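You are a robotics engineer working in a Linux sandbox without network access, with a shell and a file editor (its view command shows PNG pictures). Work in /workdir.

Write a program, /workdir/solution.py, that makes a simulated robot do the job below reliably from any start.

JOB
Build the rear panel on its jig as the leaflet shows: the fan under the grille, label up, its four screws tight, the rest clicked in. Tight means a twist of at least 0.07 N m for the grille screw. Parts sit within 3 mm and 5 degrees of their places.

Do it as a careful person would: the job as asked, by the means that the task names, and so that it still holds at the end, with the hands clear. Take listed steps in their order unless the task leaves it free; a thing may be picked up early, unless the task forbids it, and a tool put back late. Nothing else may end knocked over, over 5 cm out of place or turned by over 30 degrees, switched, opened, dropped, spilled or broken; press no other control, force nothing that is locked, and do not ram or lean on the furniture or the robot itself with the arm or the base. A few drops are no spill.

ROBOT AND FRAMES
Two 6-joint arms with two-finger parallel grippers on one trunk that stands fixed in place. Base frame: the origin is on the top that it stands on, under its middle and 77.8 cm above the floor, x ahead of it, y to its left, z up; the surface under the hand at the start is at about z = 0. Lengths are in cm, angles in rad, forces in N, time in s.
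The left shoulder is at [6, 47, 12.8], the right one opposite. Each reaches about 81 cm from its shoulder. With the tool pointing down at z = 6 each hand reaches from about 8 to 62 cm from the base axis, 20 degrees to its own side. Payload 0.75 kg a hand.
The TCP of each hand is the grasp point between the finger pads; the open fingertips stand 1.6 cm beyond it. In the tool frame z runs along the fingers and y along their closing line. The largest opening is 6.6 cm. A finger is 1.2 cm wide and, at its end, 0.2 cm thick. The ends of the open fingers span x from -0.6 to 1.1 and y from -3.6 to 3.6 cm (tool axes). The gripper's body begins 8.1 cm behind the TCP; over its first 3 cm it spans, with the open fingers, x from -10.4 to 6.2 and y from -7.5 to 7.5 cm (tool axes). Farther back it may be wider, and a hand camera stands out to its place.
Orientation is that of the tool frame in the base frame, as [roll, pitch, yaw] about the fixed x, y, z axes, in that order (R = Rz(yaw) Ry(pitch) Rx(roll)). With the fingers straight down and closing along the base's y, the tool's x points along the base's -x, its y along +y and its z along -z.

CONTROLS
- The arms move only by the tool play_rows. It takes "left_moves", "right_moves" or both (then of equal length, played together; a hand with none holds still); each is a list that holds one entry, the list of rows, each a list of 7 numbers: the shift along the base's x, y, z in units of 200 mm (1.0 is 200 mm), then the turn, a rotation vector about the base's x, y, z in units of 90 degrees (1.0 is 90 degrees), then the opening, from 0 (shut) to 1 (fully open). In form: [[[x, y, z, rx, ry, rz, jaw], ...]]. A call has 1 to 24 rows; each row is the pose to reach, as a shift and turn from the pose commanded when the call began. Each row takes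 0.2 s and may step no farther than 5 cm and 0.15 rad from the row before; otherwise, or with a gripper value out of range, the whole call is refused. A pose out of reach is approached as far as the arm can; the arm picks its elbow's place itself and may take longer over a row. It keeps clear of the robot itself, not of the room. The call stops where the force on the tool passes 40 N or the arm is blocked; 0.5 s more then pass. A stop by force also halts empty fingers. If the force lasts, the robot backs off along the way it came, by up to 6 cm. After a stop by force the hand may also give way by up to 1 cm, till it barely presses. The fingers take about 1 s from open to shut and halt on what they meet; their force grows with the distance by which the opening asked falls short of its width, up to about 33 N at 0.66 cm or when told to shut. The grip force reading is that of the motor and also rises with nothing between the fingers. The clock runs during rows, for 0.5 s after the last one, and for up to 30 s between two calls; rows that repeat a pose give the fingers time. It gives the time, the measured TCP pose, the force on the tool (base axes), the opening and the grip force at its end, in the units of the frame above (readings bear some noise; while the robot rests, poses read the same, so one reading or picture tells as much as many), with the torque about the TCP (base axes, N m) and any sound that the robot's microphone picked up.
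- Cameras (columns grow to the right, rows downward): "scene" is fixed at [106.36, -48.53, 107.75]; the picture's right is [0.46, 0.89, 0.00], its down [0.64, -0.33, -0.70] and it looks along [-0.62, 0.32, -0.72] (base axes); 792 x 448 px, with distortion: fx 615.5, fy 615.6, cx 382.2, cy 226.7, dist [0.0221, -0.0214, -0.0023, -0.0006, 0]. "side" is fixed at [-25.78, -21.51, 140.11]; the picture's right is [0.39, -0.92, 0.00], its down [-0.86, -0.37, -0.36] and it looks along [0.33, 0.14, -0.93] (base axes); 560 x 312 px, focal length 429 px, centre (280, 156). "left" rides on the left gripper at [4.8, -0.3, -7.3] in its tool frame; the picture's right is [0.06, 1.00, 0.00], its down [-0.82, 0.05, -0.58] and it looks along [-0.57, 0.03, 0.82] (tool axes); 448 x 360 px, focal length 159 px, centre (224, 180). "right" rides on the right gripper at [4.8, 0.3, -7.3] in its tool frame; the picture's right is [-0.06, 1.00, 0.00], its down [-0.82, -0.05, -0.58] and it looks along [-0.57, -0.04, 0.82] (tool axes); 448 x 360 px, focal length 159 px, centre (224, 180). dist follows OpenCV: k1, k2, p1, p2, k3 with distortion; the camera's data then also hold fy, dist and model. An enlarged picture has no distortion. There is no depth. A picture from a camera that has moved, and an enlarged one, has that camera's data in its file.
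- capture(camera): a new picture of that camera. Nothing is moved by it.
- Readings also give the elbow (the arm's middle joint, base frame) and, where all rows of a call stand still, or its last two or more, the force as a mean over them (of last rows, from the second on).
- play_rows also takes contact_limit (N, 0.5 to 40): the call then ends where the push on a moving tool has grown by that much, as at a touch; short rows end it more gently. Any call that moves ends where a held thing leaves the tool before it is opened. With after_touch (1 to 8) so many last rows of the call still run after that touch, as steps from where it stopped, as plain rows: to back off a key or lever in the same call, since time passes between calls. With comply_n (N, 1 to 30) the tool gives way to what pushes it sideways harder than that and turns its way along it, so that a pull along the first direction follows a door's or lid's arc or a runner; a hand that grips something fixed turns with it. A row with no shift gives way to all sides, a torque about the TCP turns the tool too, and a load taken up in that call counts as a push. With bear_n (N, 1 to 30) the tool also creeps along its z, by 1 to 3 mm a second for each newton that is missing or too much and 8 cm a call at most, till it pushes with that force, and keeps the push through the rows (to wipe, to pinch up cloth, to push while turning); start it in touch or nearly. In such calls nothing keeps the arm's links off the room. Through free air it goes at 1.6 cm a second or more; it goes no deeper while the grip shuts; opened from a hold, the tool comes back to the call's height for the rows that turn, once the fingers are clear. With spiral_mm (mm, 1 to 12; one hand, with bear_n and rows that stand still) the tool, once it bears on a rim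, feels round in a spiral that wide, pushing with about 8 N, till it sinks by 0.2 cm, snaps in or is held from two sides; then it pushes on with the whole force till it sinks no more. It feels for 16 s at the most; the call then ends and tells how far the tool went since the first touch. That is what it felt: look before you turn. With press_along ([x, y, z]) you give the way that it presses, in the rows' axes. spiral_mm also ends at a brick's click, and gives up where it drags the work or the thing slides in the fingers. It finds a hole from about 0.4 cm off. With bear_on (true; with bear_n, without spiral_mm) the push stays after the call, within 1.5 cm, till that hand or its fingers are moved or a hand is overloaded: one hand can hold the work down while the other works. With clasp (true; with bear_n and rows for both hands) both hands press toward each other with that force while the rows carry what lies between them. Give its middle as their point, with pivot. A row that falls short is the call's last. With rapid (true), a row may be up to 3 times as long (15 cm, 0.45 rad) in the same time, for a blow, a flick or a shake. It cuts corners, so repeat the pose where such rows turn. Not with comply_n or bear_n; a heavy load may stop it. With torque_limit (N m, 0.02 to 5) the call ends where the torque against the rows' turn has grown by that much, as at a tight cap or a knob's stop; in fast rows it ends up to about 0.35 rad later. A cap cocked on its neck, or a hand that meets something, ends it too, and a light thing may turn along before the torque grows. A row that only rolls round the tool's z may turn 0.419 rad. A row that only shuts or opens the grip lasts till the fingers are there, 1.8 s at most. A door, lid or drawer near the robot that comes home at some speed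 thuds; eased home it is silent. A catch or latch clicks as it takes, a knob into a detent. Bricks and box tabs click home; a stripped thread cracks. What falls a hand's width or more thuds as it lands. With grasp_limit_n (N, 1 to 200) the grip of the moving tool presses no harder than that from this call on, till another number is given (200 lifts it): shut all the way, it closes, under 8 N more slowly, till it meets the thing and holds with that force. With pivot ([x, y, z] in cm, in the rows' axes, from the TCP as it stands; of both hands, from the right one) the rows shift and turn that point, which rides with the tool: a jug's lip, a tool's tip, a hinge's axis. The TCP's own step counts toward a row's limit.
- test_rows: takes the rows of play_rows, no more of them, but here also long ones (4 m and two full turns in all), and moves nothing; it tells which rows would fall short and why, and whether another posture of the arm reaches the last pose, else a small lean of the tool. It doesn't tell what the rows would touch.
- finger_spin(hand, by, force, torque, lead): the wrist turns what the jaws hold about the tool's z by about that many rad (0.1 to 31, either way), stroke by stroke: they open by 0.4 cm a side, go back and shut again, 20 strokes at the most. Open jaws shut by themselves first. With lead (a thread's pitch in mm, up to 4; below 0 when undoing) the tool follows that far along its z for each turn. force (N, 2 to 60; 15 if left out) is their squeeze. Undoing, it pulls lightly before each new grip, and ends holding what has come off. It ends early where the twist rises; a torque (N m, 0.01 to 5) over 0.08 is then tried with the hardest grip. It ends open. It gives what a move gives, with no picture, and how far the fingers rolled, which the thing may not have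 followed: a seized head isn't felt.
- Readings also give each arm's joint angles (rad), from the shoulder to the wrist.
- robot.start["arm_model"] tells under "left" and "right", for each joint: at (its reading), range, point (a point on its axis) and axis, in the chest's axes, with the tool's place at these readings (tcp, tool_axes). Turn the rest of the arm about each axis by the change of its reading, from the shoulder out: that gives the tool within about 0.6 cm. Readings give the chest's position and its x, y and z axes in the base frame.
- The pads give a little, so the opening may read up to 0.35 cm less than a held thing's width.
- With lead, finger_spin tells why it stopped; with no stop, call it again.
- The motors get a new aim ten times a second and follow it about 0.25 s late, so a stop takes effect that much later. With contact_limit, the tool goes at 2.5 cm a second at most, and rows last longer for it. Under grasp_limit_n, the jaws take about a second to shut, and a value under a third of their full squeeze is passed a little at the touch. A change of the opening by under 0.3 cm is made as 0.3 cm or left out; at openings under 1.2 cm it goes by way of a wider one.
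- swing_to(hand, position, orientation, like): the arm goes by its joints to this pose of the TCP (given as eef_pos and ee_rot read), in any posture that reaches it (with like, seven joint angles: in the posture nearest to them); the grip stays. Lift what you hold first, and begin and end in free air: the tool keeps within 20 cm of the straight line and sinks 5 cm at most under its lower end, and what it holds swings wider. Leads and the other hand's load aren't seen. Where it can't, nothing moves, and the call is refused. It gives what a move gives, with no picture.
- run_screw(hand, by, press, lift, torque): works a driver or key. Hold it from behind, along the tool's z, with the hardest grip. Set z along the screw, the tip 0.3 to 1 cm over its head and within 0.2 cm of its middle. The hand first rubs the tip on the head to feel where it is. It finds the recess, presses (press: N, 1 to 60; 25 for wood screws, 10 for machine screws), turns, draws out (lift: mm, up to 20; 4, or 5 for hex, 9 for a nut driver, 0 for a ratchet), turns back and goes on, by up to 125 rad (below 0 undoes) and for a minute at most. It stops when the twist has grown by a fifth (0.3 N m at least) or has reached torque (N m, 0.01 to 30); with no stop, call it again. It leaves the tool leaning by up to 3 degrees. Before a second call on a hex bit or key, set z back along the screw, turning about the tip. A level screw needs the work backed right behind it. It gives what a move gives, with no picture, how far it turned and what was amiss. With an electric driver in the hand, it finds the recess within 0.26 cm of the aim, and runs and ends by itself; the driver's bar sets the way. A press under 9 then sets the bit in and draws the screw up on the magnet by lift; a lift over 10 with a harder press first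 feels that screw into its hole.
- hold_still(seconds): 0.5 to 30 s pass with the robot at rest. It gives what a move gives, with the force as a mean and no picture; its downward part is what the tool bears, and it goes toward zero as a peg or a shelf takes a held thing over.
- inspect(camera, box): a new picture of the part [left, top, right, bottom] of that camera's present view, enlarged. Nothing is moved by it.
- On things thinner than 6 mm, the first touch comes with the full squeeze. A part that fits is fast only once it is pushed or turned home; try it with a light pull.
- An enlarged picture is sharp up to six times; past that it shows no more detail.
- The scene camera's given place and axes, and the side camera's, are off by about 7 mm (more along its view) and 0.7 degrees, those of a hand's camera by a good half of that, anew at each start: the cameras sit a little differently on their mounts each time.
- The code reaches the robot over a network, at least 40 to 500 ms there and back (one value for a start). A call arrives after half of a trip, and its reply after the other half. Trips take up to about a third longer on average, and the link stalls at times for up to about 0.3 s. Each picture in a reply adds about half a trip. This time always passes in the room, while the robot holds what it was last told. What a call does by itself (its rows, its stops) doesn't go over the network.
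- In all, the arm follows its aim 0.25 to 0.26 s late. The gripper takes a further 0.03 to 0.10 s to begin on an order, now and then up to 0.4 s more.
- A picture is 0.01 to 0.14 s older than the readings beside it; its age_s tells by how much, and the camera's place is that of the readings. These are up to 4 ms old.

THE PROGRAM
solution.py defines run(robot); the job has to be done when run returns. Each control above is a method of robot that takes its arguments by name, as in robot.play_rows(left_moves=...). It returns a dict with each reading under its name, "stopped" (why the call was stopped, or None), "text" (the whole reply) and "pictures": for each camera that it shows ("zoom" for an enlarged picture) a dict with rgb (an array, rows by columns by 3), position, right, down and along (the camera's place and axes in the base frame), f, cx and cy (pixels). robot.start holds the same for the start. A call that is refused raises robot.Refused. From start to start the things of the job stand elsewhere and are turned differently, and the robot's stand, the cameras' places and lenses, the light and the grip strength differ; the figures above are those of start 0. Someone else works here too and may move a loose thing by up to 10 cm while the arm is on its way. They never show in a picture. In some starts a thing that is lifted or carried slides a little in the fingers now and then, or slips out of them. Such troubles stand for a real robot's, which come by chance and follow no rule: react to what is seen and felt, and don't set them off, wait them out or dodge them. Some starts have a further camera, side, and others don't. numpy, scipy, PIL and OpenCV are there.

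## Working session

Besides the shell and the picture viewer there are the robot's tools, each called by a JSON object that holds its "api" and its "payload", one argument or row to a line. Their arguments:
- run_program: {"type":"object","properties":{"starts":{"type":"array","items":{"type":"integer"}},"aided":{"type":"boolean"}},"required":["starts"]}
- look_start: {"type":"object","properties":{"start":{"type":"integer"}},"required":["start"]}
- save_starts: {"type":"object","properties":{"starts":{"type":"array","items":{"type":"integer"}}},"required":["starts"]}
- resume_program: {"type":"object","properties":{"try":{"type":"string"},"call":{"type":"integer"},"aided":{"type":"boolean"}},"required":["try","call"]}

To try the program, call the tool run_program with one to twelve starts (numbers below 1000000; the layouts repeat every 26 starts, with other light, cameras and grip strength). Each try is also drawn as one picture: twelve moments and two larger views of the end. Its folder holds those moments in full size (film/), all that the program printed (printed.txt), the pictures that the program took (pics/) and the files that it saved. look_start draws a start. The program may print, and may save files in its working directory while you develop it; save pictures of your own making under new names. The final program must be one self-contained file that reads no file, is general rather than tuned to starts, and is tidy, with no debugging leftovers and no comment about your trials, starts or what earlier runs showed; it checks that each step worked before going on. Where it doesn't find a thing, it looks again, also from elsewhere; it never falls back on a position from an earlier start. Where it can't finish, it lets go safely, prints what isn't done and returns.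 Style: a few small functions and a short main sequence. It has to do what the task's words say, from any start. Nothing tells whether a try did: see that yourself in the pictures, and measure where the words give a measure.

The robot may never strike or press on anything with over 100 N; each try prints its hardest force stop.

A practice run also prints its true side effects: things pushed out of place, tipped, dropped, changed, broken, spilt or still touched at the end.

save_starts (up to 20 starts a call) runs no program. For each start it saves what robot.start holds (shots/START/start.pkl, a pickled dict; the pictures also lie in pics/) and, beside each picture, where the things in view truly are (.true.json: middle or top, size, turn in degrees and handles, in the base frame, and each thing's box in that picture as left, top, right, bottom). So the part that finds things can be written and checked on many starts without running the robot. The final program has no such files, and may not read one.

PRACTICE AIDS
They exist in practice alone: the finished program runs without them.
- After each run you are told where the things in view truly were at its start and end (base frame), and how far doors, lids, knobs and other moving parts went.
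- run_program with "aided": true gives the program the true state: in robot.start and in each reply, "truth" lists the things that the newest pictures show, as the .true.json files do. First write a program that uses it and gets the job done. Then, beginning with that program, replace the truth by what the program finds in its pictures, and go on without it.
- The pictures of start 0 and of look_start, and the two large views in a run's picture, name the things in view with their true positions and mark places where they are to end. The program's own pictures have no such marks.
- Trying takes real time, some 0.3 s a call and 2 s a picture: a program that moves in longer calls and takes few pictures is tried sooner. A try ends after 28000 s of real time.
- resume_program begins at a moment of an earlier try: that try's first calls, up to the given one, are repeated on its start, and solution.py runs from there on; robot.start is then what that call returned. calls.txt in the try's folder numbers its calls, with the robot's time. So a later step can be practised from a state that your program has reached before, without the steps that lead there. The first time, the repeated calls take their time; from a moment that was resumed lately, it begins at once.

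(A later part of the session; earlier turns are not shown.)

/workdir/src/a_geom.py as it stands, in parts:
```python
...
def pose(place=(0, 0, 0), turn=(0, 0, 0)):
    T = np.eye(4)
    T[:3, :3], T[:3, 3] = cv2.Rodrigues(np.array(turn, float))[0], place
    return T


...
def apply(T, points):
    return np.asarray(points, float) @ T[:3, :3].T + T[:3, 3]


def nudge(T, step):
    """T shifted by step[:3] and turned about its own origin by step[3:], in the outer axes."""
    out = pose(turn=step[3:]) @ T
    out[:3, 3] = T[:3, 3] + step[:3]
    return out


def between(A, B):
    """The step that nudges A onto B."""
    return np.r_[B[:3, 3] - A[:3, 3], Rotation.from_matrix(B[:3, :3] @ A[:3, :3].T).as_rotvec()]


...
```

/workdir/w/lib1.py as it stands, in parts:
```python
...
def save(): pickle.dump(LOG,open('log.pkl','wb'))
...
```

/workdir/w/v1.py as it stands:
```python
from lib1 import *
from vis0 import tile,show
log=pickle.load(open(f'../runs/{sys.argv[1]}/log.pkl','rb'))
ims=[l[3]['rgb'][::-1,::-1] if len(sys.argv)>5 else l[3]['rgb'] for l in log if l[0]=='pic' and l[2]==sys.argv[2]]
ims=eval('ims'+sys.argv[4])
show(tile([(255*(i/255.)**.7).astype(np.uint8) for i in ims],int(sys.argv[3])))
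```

{"api": "run_program", "payload": {
  "starts": [5]
}}

```text
start 5: the program ran to its end; ended at 232 s after 167 calls; force stops 0; side effects: none; picture: runs/011_start5/film.png
truly, at the start (base frame, cm): exhaust fan middle [29.9, 38.7, 1.3], turned -150.0 degrees; rear panel middle [39.8, 2.8, 0.8], turned -93.0 degrees; grille screw middle [14.8, -22.4, 0.4], turned 128.0 degrees; grille screw middle [12.2, -4.1, 0.4], turned 27.0 degrees; grille screw middle [2.3, -18.2, 0.4], turned 84.0 degrees; grille screw middle [25.7, -18.8, 0.4], turned -121.0 degrees; power inlet middle [11.5, 19.2, 1.3], turned -43.0 degrees; snap-in rocker middle [37.5, 40.1, 0.8], turned 69.0 degrees; port blank middle [40.1, 27.3, 0.9], turned -101.0 degrees; grommet middle [26.9, -34.0, 0.7], turned -10.0 degrees; grommet middle [4.3, -13.1, 0.7], turned -69.0 degrees; slot blank middle [22.2, 29.3, 0.9], turned -39.0 degrees; slot blank middle [32.6, 26.0, 0.9], turned -10.0 degrees; slot blank middle [10.1, 4.2, 0.9], turned 99.0 degrees; slot blank middle [47.1, 35.9, 0.9], turned -14.0 degrees; cross screwdriver middle [34.5, -23.6, 10.1], turned -90.0 degrees
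truly, at the end (base frame, cm): exhaust fan middle [29.9, 38.7, 1.3], turned -150.0 degrees; rear panel middle [39.8, 2.8, 0.8], turned -93.0 degrees; grille screw middle [14.8, -22.4, 0.4], turned 128.0 degrees; grille screw middle [12.2, -4.1, 0.4], turned 27.0 degrees; grille screw middle [2.3, -18.2, 0.4], turned 84.0 degrees; power inlet middle [11.5, 19.2, 1.3], turned -43.0 degrees; snap-in rocker middle [37.5, 40.1, 0.8], turned 69.0 degrees; port blank middle [40.1, 27.3, 0.9], turned -101.0 degrees; grommet middle [26.9, -34.0, 0.7], turned -10.0 degrees; grommet middle [4.3, -13.1, 0.7], turned -69.0 degrees; slot blank middle [22.2, 29.3, 0.9], turned -39.0 degrees; slot blank middle [32.6, 26.0, 0.9], turned -10.0 degrees; slot blank middle [10.1, 4.2, 0.9], turned 99.0 degrees; slot blank middle [47.1, 35.9, 0.9], turned -14.0 degrees; exhaust fan rotor middle [29.9, 38.7, 1.2], turned to 0.0 degrees (shut 0.0, open 360.0); electric cross screwdriver middle [34.4, -32.3, 15.9], turned -90.0 degrees
truly, parts that move: way bar (green end pushed in: it drives in; red: o slides from -5 (shut) to 5 (open) mm: 5 at the start, 5 to 5 on the way, 5 at the end; exhaust fan rotor turns from 0 (shut) to 360 (open) degrees: 0 at the start, 0 to 0 on the way, 0 at the end
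6  -6.6   0.6]
[ 8.2 -2.2 -0.3  4.3  5.4  7.4] [ -0.6 -43.4  -7.7  -4.5  -6.4  -1.1]
1 [ -0.2 -42.8  -7.   -4.5  -5.7  -0.8]
1 [  0.9 -29.8   3.9   2.6   2.8   2.2]
1 [  0.9 -18.1   2.6   2.3   0.    0.5]
1 [ 4.8 -7.2  4.9 -1.8  4.2  9.2]
1 [ 2.3 -9.1  9.   1.8  1.9  0.2]
1 [ 1.1 -6.6  7.3  5.   2.3  1.5]
1 [ 1.1 -5.   4.   2.6  3.1 -1.7]
1 [ 2.5 -6.2  6.6  1.7 -1.5  4.9]
1 [ 1.5 -4.7  2.9  1.   5.1 -1.6]
-1 [ 1.4 -4.8  1.4  0.9  5.7 -1.6]
-1 [ -4.5 -17.8 -10.1   2.2  -5.4  -3.6]
-1 [ -1.8 -30.  -15.1  -2.3  -4.7  -3. ]
-1 [ -3.3 -37.8 -13.6  -0.3  -6.4  -5.3]
-1 [ -2.8 -38.2 -15.1   2.4  -5.2   0.1]
-1 [  0.2 -36.9 -13.5  -2.8  -3.9  -1.1]
-1 [ -1.3 -33.9 -17.6  -3.   -1.9  -6.2]
-1 [ -1.7 -36.  -16.7  -1.8  -3.4   0. ]
-1 [ -2.8 -39.2 -10.3  -1.1  -8.3  -5.3]
1 [ 2.6 38.8  8.9  4.9  4.9  6. ] [  0.7 -35.5  -5.6  -1.6  -1.6  -2.7]
1 [ 3.6 39.3  8.6  5.9  4.8  6.7] [  3.  -32.7  -2.    0.7   1.8  -0.1]
1 [ 8.9 38.1 10.7  5.3  4.1 12.2] [  1.  -28.2  -0.8   4.6   5.8  -2.3]
1 [ 9.5 36.9 16.3 12.8  4.3 10.5] [  3.7 -23.7  -3.1   0.4   8.9   2.7]
1 [15.1 37.1 21.  12.9  7.5 14. ] [  1.4 -20.6  -4.5   3.6   9.    2.5]
1 [17.7 37.6 20.6 17.5 18.3 14.9] [  2.1 -17.8  -0.8   2.3   1.5   4.9]
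1 [19.4 37.  22.3 22.8 22.1 15.9] [  3.7 -13.9   0.8   0.3   1.    7.2]
1 [24.3 36.8 28.1 26.4 21.5 27.8] [  2.1 -10.4  -1.7   0.    4.9  -1.4]
1 [30.4 38.  30.1 25.4 24.4 34. ] [-0.7 -8.3 -0.4  4.3  5.3 -4.3]
1 [29.8 36.6 36.  32.  25.5 33.5] [ 3.2 -3.6 -3.   1.   7.5 -0.5]
1 [32.6 39.5 37.  35.7 29.4 33.2] [ 3.7 -3.2 -0.7  0.6  6.9  3.1]
1 [35.2 41.5 42.4 40.3 29.7 34.6] [ 4.4 -1.9 -2.8 -0.7  9.9  5. ]
-1 [35.9 41.8 43.2 34.6 36.1 38.8] [ 0.8 -5.1 -6.5  2.1  0.6 -2.1]
-1 [35.  41.7 43.6 33.6 35.7 36.1] [ -1.6  -8.3 -10.2  -0.2  -2.3  -2.7]
-1 [32.2 43.2 41.6 31.4 33.4 34. ] [ -2.1 -13.1 -11.5  -1.3  -3.3  -3.9]
-1 [28.6 42.5 38.5 29.1 33.3 32. ] [ -1.8 -15.7 -11.7  -2.3  -6.5  -5.2]
-1 [25.1 41.2 38.7 25.7 25.5 24.7] [ -1.6 -17.7 -15.2  -2.2  -2.   -1.2]
-1 [21.5 43.4 31.2 25.6 26.7 21.1] [ -1.3 -23.2 -11.   -5.4  -6.5  -0.9]
-1 [19.7 42.4 32.  17.8 18.3 21.8] [ -2.8 -25.5 -15.1  -0.9  -1.4  -4.9]
-1 [18.1 42.1 27.  12.5 17.8 20.8] [ -4.5 -28.5 -13.4   1.1  -4.2  -7.2]
-1 [12.6 41.8 22.  11.4 15.  15.7] [ -2.3 -31.5 -11.7  -1.1  -4.7  -5.4]
-1 [ 6.9 41.4 17.7 12.6 13.4  9.7] [  0.1 -34.4 -10.7  -5.6  -6.4  -2.7]
-1 [ 4.8 40.8 15.4  8.6  4.3  2.1] [ -1.1 -37.1 -11.7  -4.9  -0.6   1.6]
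-1 [ 0.9 37.2 13.   4.5  2.2 -0.5] [ -0.5 -36.8 -12.6  -4.1  -1.8   0.9]
no 0
no -30
no 40
```

```bash
cd /workdir/w && cat > t1.py <<'EOF'
from lib1 import *
log=pickle.load(open(f'../runs/011_start5/log.pkl','rb'))
M=[l for l in log if l[0]=='move']
D=[]
for l in M[28:44]:
    j=np.array(l[5]['left_joint angles'])[[0,1,3,4,5,6]]
    print((1000*(l[4]-j)).round(1),(1000*(l[2][-1]-j)).round(1),l[5]['left_ee_rot'],l[5]['left_eef_pos'])
EOF
python t1.py; python v1.py 011_start5 hand 3 '[:]' f; cp m.png m2.png; python v1.py 011_start5 leaf 3 '[:]' f
```

```text
[ 0.  -3.   1.9 -0.1 -0.7  0.2] [  0.7 -38.5  -3.7  -1.7  -2.3  -2.5] [3.102, 0.099, 2.084] [27.52, 7.5, 13.79]
[-1.  -0.5  1.6 -0.1  1.2  0.9] [  2.  -33.2  -0.4   0.6   3.    0.8] [3.103, 0.099, 2.084] [27.47, 7.46, 13.78]
[ 1.3 -1.7  1.7 -0.7 -1.5  2.4] [  2.3 -29.9   0.9   3.9   4.3   0.1] [3.103, 0.099, 2.084] [27.25, 7.39, 13.77]
[-0.1 -2.9  3.3  0.8 -1.3 -0.4] [  3.6 -26.6   0.2   1.2   7.6   2.4] [3.11, 0.094, 2.084] [27.03, 7.45, 13.64]
[-1.5 -2.7  3.   0.9 -1.1 -0.8] [ -0.1 -23.3  -1.5   4.5   7.9   1.7] [3.11, 0.086, 2.082] [26.72, 7.5, 13.48]
[-0.9 -2.1  0.6  0.5 -1.3  0.1] [  1.2 -20.   -0.2   2.8   0.2   5. ] [3.114, 0.075, 2.082] [26.45, 7.59, 13.45]
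[-0.2 -2.8  2.3  0.8 -0.5 -0.9] [  3.5 -16.7   3.1   1.1   0.5   6.3] [3.119, 0.07, 2.083] [26.24, 7.62, 13.42]
[ 0.7 -3.   3.  -0.6 -1.1  1. ] [  2.8 -13.4   1.4  -0.6   3.8  -0.4] [3.123, 0.065, 2.091] [25.92, 7.62, 13.25]
[-0.2 -1.7  2.1 -1.6 -0.2  2.2] [ -0.9 -10.1   1.7   2.7   5.1  -2.1] [3.122, 0.059, 2.091] [25.65, 7.61, 13.13]
[-0.8 -3.2  4.   1.  -2.1  1.7] [ 2.4 -6.8  1.   2.   5.4  1.2] [3.128, 0.053, 2.093] [25.48, 7.73, 13.01]
[-0.  -2.3  2.  -0.3 -0.2 -0.6] [ 3.7 -5.5  1.3  0.3  6.7  2.5] [3.131, 0.045, 2.091] [25.26, 7.74, 12.85]
[-0.4 -1.3  1.4  0.3 -1.9 -1.3] [ 4.  -3.2 -1.4 -0.4  8.   3.8] [3.135, 0.037, 2.091] [25.01, 7.79, 12.6]
[ 0.3 -3.   2.2 -1.4 -0.5  1. ] [ 1.1 -8.1 -4.3  0.7  0.1 -1.1] [3.129, 0.03, 2.093] [25.02, 7.96, 12.56]
[-0.6 -3.1  2.6  0.6 -0.9 -1.7] [ -2.2 -11.4  -7.6   0.4  -3.2  -4.4] [3.128, 0.03, 2.091] [25.07, 7.99, 12.55]
[-0.4 -1.6  0.6  0.4 -0.2  0.2] [ -2.5 -14.7 -10.9  -0.9  -3.5  -3.7] [3.126, 0.033, 2.091] [25.26, 7.97, 12.55]
[-0.  -2.3  1.5  0.1 -0.3  0.2] [ -1.8 -18.  -10.2  -2.2  -6.8  -5. ] [3.124, 0.037, 2.092] [25.48, 7.98, 12.67]
```

View /workdir/w/m2.png

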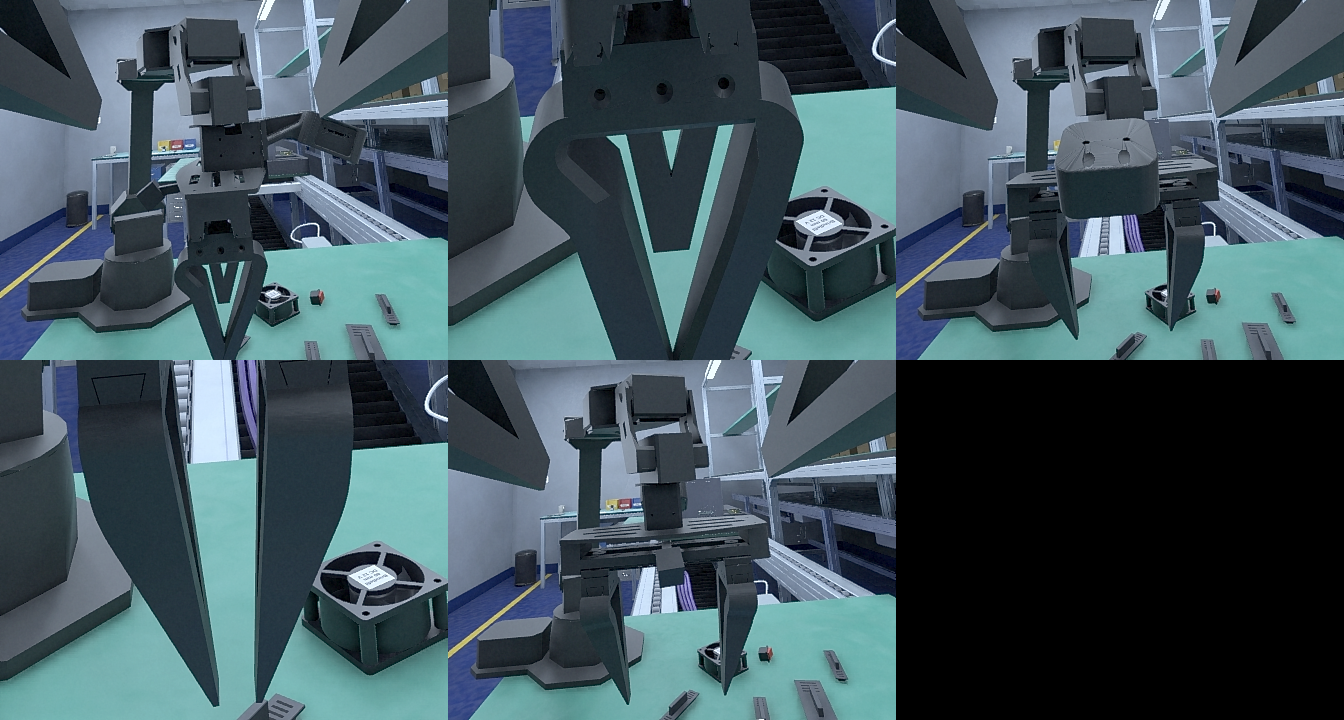

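View /workdir/w/m.png

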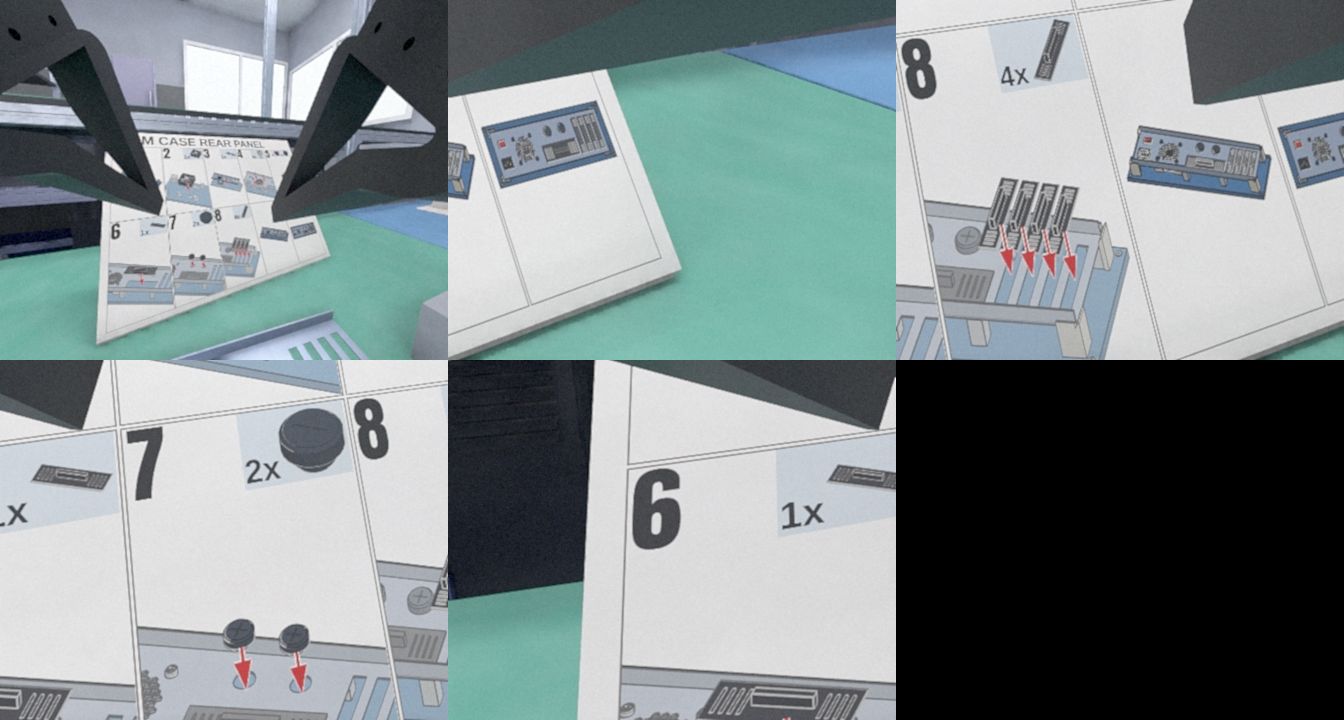

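```bash
cd /workdir/w && python v1.py 011_start5 rocker 3 '[:]' f; cp m.png m2.png; python v1.py 011_start5 fan 3 '[:]' f
```

```text
(no output)
```

View /workdir/w/m2.png

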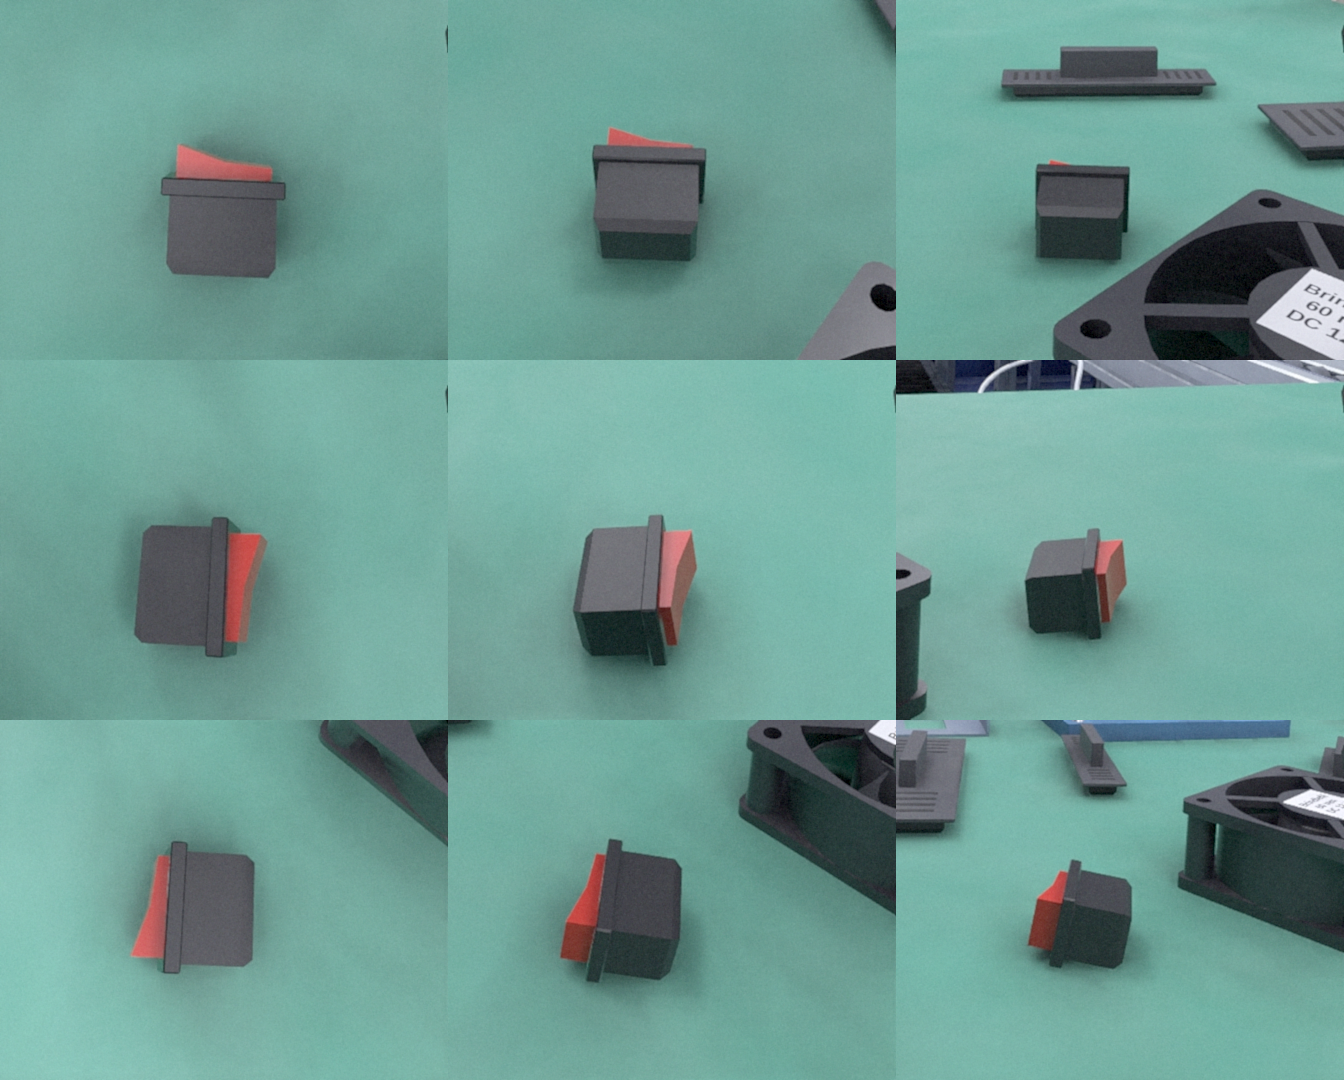

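View /workdir/w/m.png

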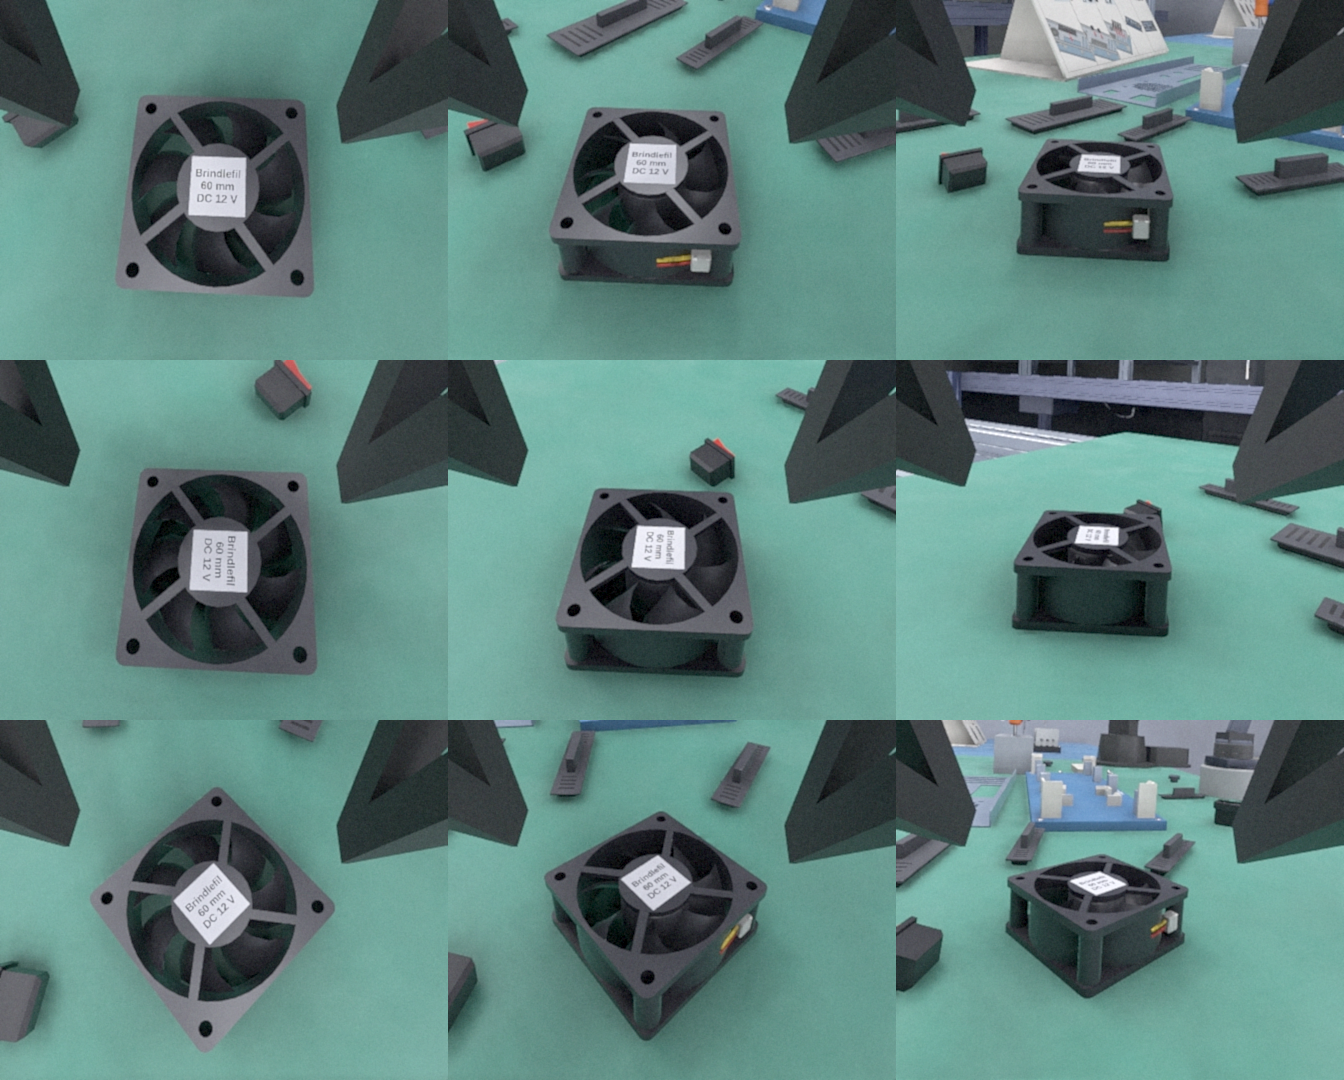

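```bash
cd /workdir && cat > src/b_vision.py <<'EOF'


# ---------------------------------------------------------------- shapes and pictures

def rect(length, width, z, x=0, y=0):
    return np.array([[x + a * length / 2, y + b * width / 2, z] for a, b in ((-1, -1), (1, -1), (1, 1), (-1, 1))])


def ring(diameter, z, x=0, y=0, corners=20):
    a = np.arange(corners) * 2 * np.pi / corners + 0.01
    return np.c_[x + diameter / 2 * np.cos(a), y + diameter / 2 * np.sin(a), np.full(corners, z)]


def box(length, width, low, high, x=0, y=0):
    return np.vstack([rect(length, width, low, x, y), rect(length, width, high, x, y)])


def plug(length, width, low, high, chamfer):
    return np.vstack([rect(length - 2 * chamfer, width - 2 * chamfer, low), box(length, width, low + chamfer, high)])


def lathe(*rings):
    return np.vstack([ring(diameter, z) for diameter, z in rings])


class Shape:
    """Convex solids, and outlines (holes, labels) on their upward faces."""

    def __init__(self, solids, outlines=()):
        self.solids, self.points, self.faces = solids, np.vstack([*solids, *outlines]), []
        edges, sides, first = [], [], 0
        for solid in solids:
            hull = ConvexHull(solid)
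            self.faces.append(np.unique(hull.equations.round(5), axis=0))
            for (i, corner), j in np.ndenumerate(hull.neighbors):
                if j > i and hull.equations[i, :3] @ hull.equations[j, :3] < 0.9999:
                    edges.append(first + np.delete(hull.simplices[i], corner))
                    sides.append(hull.equations[[i, j], :3])
            first += len(solid)
        for outline in outlines:
            for i, side in enumerate(np.cross(Z, np.roll(outline, -1, 0) - outline)):
                edges.append([first + i, first + (i + 1) % len(outline)])
                sides.append([Z, side / norm(side)])
            first += len(outline)
        self.edges, self.sides = np.array(edges), np.array(sides)

    def hides(self, eye, points, margin=-0.01):
        hidden = np.zeros(len(points), bool)
        for faces in self.faces:
            a, b = points @ faces[:, :3].T + faces[:, 3] - margin, faces[:, :3] @ eye + faces[:, 3] - margin
            cut = a / (a - b + 1e-12)
            enter, leave = np.where((a > 0) & (b <= 0), cut, 0), np.where((a <= 0) & (b > 0), cut, 1)
            hidden |= (enter.max(1) < leave.min(1)) & ~((a > 0) & (b > 0)).any(1)
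        return hidden

    def visible_edges(self, view, T, spacing=4):
        """Points every few pixels along the outlines and creases in view, and their directions."""
        eye = apply(inv(T), view.T[:3, 3])
        start, run = self.points[self.edges[:, 0]], np.diff(self.points[self.edges], axis=1)[:, 0]
        sight = eye - start - run / 2
        facing = np.einsum('ijk,ik->ij', self.sides, sight) > 0
        sharp = (self.sides[:, 0] * self.sides[:, 1]).sum(1) < 0.8
        count = norm(np.cross(run, sight), axis=1) / (sight ** 2).sum(1) * view.f / spacing
        count = np.minimum(count, 600) * ((facing.sum(1) == 1) | facing.all(1) & sharp)
        ends = np.r_[0, np.cumsum(count)]
        marks = np.arange(0.5, ends[-1])
        edge = np.searchsorted(ends, marks) - 1
        points = start[edge] + run[edge] * ((marks - ends[edge]) / count[edge])[:, None]
        keep = np.flatnonzero(view.sees(apply(T, points)))
        keep = keep[~self.hides(eye, points[keep])]
        return points[keep], run[edge[keep]]


class View:
    """A picture, its camera's pose, and the (shape, pose) pairs that block its sight."""

    def __init__(self, picture, T, blockers=()):
        self.rgb, self.f, self.T, self.blockers = picture['rgb'], picture['f'], T, list(blockers)
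        self.centre = np.array([picture['cx'], picture['cy']]) - 0.5
        self.smooth = cv2.GaussianBlur(self.rgb.astype(np.float32), (0, 0), 0.8)

    def project(self, points):
        local = apply(inv(self.T), points)
        return local[..., :2] / np.maximum(local[..., 2:], 1e-3) * self.f + self.centre

    def on_level(self, pixels, z):
        rays = np.insert((np.asarray(pixels, float) - self.centre) / self.f, 2, 1, -1) @ self.T[:3, :3].T
        return self.T[:3, 3] + rays * (z - self.T[2, 3]) / np.minimum(rays[..., 2:], -1e-3)

    def sees(self, points):
        pixels = self.project(points)
        seen = (pixels > 3).all(1) & (pixels < np.array(self.rgb.shape[1::-1]) - 4).all(1)
        for shape, T in self.blockers:
            seen[seen] = ~shape.hides(apply(inv(T), self.T[:3, 3]), apply(inv(T), points[seen]), 0.07)
        return seen

    def colours(self, pixels):
        u, v = np.moveaxis(pixels.astype(np.float32), -1, 0)
        return cv2.remap(self.smooth, u, v, cv2.INTER_CUBIC, borderMode=cv2.BORDER_REPLICATE)

    def find_edges(self, points, directions, reach):
        """Looks across each model edge for the picture's edge: its pixel, normal and weight."""
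        pixels = self.project(points)
        along = self.project(points + 1e-3 * directions) - pixels
        along /= norm(along, axis=1)[:, None] + 1e-12
        across = along[:, ::-1] * (1, -1)
        steps = np.arange(-reach - 1.5, reach + 1.6, 0.5)
        lines = pixels[:, None] + steps[:, None] * across[:, None]
        profile = sum(self.colours(lines + side * along[:, None]) for side in (-1.3, 0, 1.3)) / 3
        slope = norm(profile[:, 2:] - profile[:, :-2], axis=2)
        left, mid, right, steps = slope[:, :-2], slope[:, 1:-1], slope[:, 2:], steps[2:-2]
        merit = ((mid > left) & (mid >= right)) * np.sqrt(mid) * np.exp(-0.7 * (steps / reach) ** 2)
        best = np.arange(len(points)), merit.argmax(1)
        weight = np.clip((mid[best] - 3) / 10, 0, 1) * (merit[best] > 0)
        peak = 0.25 * (left - right)[best] / np.minimum((left - 2 * mid + right)[best], -1e-6)
        return pixels + (steps[best[1]] + np.clip(peak, -0.5, 0.5))[:, None] * across, across, weight

    def slopes(self, points, across, origin):
        """How far the points move across their edges, in pixels, for a nudge about origin."""
        local = apply(inv(self.T), points)
        pull = np.c_[across, -(across * local[:, :2]).sum(1) / local[:, 2]] * self.f / local[:, 2:]
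        pull = pull @ self.T[:3, :3].T
        return np.c_[pull, np.cross(points - origin, pull)]


class Fit:
    """The pose of a shape, refined till its edges lie on those in the views.

    spread is how far the guess may be off, as a nudge in the given axes. share is the part of the
    shape's edges that was found, and weight the information that the views hold on the pose.
    """

    def __init__(self, views, shape, guess, spread, reaches=(10, 6, 4, 3, 2), axes=np.eye(4)):
        prior = np.kron(np.eye(2), axes[:3, :3].T) / np.array(spread)[:, None]
        prior, self.T, self.share, self.weight = prior.T @ prior, guess, 0.0, np.zeros((6, 6))
        for reach in reaches:
            found = []
            for view in views:
                points, directions = shape.visible_edges(view, self.T)
                if len(points):
                    edges = view.find_edges(apply(self.T, points), directions @ self.T[:3, :3].T, reach)
                    found.append((view, points, *edges))
            for _ in range(3 if found else 0):
                self.step(found, reach, prior, guess)

    def step(self, found, reach, prior, guess):
        rows = []
        for view, points, pixels, across, weight in found:
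            points = apply(self.T, points)
            miss = ((pixels - view.project(points)) * across).sum(1)
            rows.append(np.c_[view.slopes(points, across, self.T[:3, 3]), miss, weight])
        rows = np.vstack(rows)
        slopes, miss, weight = rows[:, :6], rows[:, 6], rows[:, 7]
        weighted = slopes.T * weight / (1 + (3 * miss / reach) ** 2) / 4
        self.weight, self.share = weighted @ slopes, np.mean(weight * (abs(miss) < 1.2))
        self.T = nudge(self.T, np.linalg.solve(self.weight + prior, weighted @ miss - prior @ between(guess, self.T)))
EOF
cat > src/c_models.py <<'EOF'


# ---------------------------------------------------------------- what things look like

def corner_guides(x, half_x, half_y, leg_x, leg_y, straight, top, chamfer):
    profile = (0, 1), (0.5, 1), (0, straight), (chamfer, top), (0.5, top)
    for a, b in product((-1, 1), repeat=2):
        yield np.array([(x + a * (half_x + t), b * (half_y + s), z) for t, z in profile for s in (-leg_y, 0.5)])
        yield np.array([(x + a * (half_x + s), b * (half_y + t), z) for t, z in profile for s in (-leg_x, 0)])


JIG = Shape([box(36.4, 12.8, 0, 1),
             *(box(1.4, 1.2, 1, 3.5, x, y) for x in (-15.8, -3, 7, 15.8) for y in (-4.4, 4.4)),
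             *corner_guides(-8, 3.03, 3.03, 1.1, 1.1, 1.8, 2.2, 0.25),
             *corner_guides(0, 16.53, 5.03, 1.8, 1.3, 3.9, 4.4, 0.35)])
EOF
cat > w/dv.py <<'EOF'
import sys,pickle,time,glob,os
for f in sorted(glob.glob('/workdir/src/[a-c]_*.py')): exec(compile(open(f).read(),f,'exec'))
np.set_printoptions(precision=3,suppress=True,linewidth=200)
from PIL import Image
def show(im,f='/workdir/w/m.png'): Image.fromarray(im).save(f)
def tile(ims,cols):
    H=max(i.shape[0] for i in ims);W=max(i.shape[1] for i in ims);o=np.zeros((H*((len(ims)+cols-1)//cols),W*cols,3),np.uint8)
    for k,i in enumerate(ims):o[k//cols*H:k//cols*H+i.shape[0],k%cols*W:k%cols*W+i.shape[1]]=i
    return o
def overlay(v,items,k=1,px=3,gamma=.7,crop=None):
    im=cv2.resize((255*(v.rgb/255.)**gamma).astype(np.uint8),None,fx=k,fy=k,interpolation=cv2.INTER_CUBIC);U=[]
    for (sh,T),col in zip(items,[(255,0,0),(255,255,0),(0,0,255),(255,0,255)]*9):
        P,_=sh.visible_edges(v,T,px);uv=((v.project(apply(T,P))+0.5)*k).astype(int);im[uv[:,1],uv[:,0]]=col;U.append(uv)
    if crop and len(U[0]):
        c=np.clip((U[0].min(0)+U[0].max(0))//2-crop//2,0,np.array(im.shape[1::-1])-crop);im=im[c[1]:c[1]+crop,c[0]:c[0]+crop]
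    return im[::-1,::-1]
def campose(p): return pose(p['position'],Rotation.from_matrix(np.array([p['right'],p['down'],p['along']]).T).as_rotvec())
def pics(run,*tags): return [l for l in pickle.load(open(glob.glob(f'/workdir/runs/{run}_*/log.pkl')[0],'rb')) if l[0]=='pic' and l[2] in tags]
def modelfit(make,par,free,views,poses,x0,sd,reaches=(10,6,4,3,2,2),psd=.15):
    """make(par,i)->(solids,outlines); poses(x,i)->pose of shape for view i"""
    par=dict(par);x=np.array(x0,float);n=len(free);p0=np.array([par[k] for k in free])
    for reach in reaches:
        obs=[]
        for i,v in enumerate(views):
            sh=Shape(*make(par,i));T=poses(x,i);P,D=sh.visible_edges(v,T,3)
            A=sh.points[sh.edges[:,0]];Rn=sh.points[sh.edges[:,1]]-A
            t=np.einsum('pek,ek->pe',P[:,None]-A,Rn)/(Rn**2).sum(1);e=(norm(A+t[...,None]*Rn-P[:,None],axis=2)+norm(Rn-D[:,None],axis=2)).argmin(1)
            obs.append((sh.edges[e],t[np.arange(len(e)),e][:,None],*v.find_edges(apply(T,P),D@T[:3,:3].T,reach)))
        def res(z):
            p={**par,**dict(zip(free,z))};out=[]
            for i,(v,(E,t,uv,nn,w)) in enumerate(zip(views,obs)):
                s,o=make(p,i);V=np.vstack([*s,*o]);d=((uv-v.project(apply(poses(z[n:],i),V[E[:,0]]*(1-t)+V[E[:,1]]*t)))*nn).sum(1)
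                c=reach/3;out.append(np.sqrt(w)*np.sign(d)*c*np.sqrt(np.log1p((d/c)**2))/2)
            return np.r_[np.concatenate(out),(z[:n]-p0)/psd,(z[n:]-x0)/sd]
        r=least_squares(res,np.r_[[par[k] for k in free],x],max_nfev=5,x_scale='jac',method='trf');par.update(zip(free,r.x[:n]));x=r.x[n:]
    s=np.sqrt(np.diag(inv(r.jac.T@r.jac)));print('median',2*np.median(abs(r.fun)).round(3),' '.join('%s=%.3f(%.0f)'%(k,par[k],1000*e) for k,e in zip(free,s)))
    return par,x
EOF
cat > w/t2.py <<'EOF'
from dv import *
for l in pics('011','cal')[::3]+pics('006','a')[:2]:
    print(l[1],between(np.eye(4),inv(l[4])@campose(l[3])),l[3]['f'],l[3]['cx'],l[3]['cy'])
for k in (0,1,2,3):
    st=pickle.load(open(f'../shots/{k}/start.pkl','rb'))
    for s in ('left','right'):
        T=pose(st[s+'_eef_pos'],Rotation.from_euler('xyz',st[s+'_ee_rot']).as_rotvec());p=st['pictures'][s]
        print(k,s,between(np.eye(4),inv(T)@campose(p)),p['f'],p['cx'],p['cy'],list(p) if k==0 else '')
show(tile([l[3]['rgb'][::-1,::-1] for l in pics('011','cal')[:12]],4))
EOF
cd w; python t2.py
```

```text
left [ 4.806 -0.305 -7.271 -0.489 -0.463  1.46 ] 158.9 224.0 180.0
left [ 4.831 -0.287 -7.248 -0.489 -0.464  1.46 ] 158.9 224.0 180.0
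left [ 4.818 -0.25  -7.289 -0.487 -0.463  1.461] 158.9 224.0 180.0
right [ 4.782  0.236 -7.374 -0.468 -0.497  1.577] 158.9 224.0 180.0
right [ 4.807  0.328 -7.365 -0.471 -0.499  1.577] 158.9 224.0 180.0
left [ 4.76  -0.279 -7.203 -0.49  -0.463  1.461] 158.9 224.0 180.0
left [ 4.759 -0.302 -7.241 -0.492 -0.463  1.459] 158.9 224.0 180.0
0 left [ 4.775 -0.29  -7.229 -0.491 -0.463  1.46 ] 158.9 224.0 180.0 ['position', 'right', 'down', 'along', 'f', 'cx', 'cy', 'age_s', 'rgb']
0 right [ 4.741  0.359 -7.371 -0.469 -0.499  1.575] 158.9 224.0 180.0 ['position', 'right', 'down', 'along', 'f', 'cx', 'cy', 'age_s', 'rgb']
1 left [ 4.786 -0.286 -7.237 -0.49  -0.461  1.459] 158.9 224.0 180.0 
1 right [ 4.801  0.241 -7.369 -0.471 -0.498  1.573] 158.9 224.0 180.0 
2 left [ 4.785 -0.265 -7.23  -0.492 -0.462  1.459] 158.9 224.0 180.0 
2 right [ 4.741  0.219 -7.38  -0.47  -0.498  1.573] 158.9 224.0 180.0 
3 left [ 4.75  -0.291 -7.248 -0.489 -0.462  1.46 ] 158.9 224.0 180.0 
3 right [ 4.75   0.331 -7.363 -0.468 -0.498  1.574] 158.9 224.0 180.0 
```

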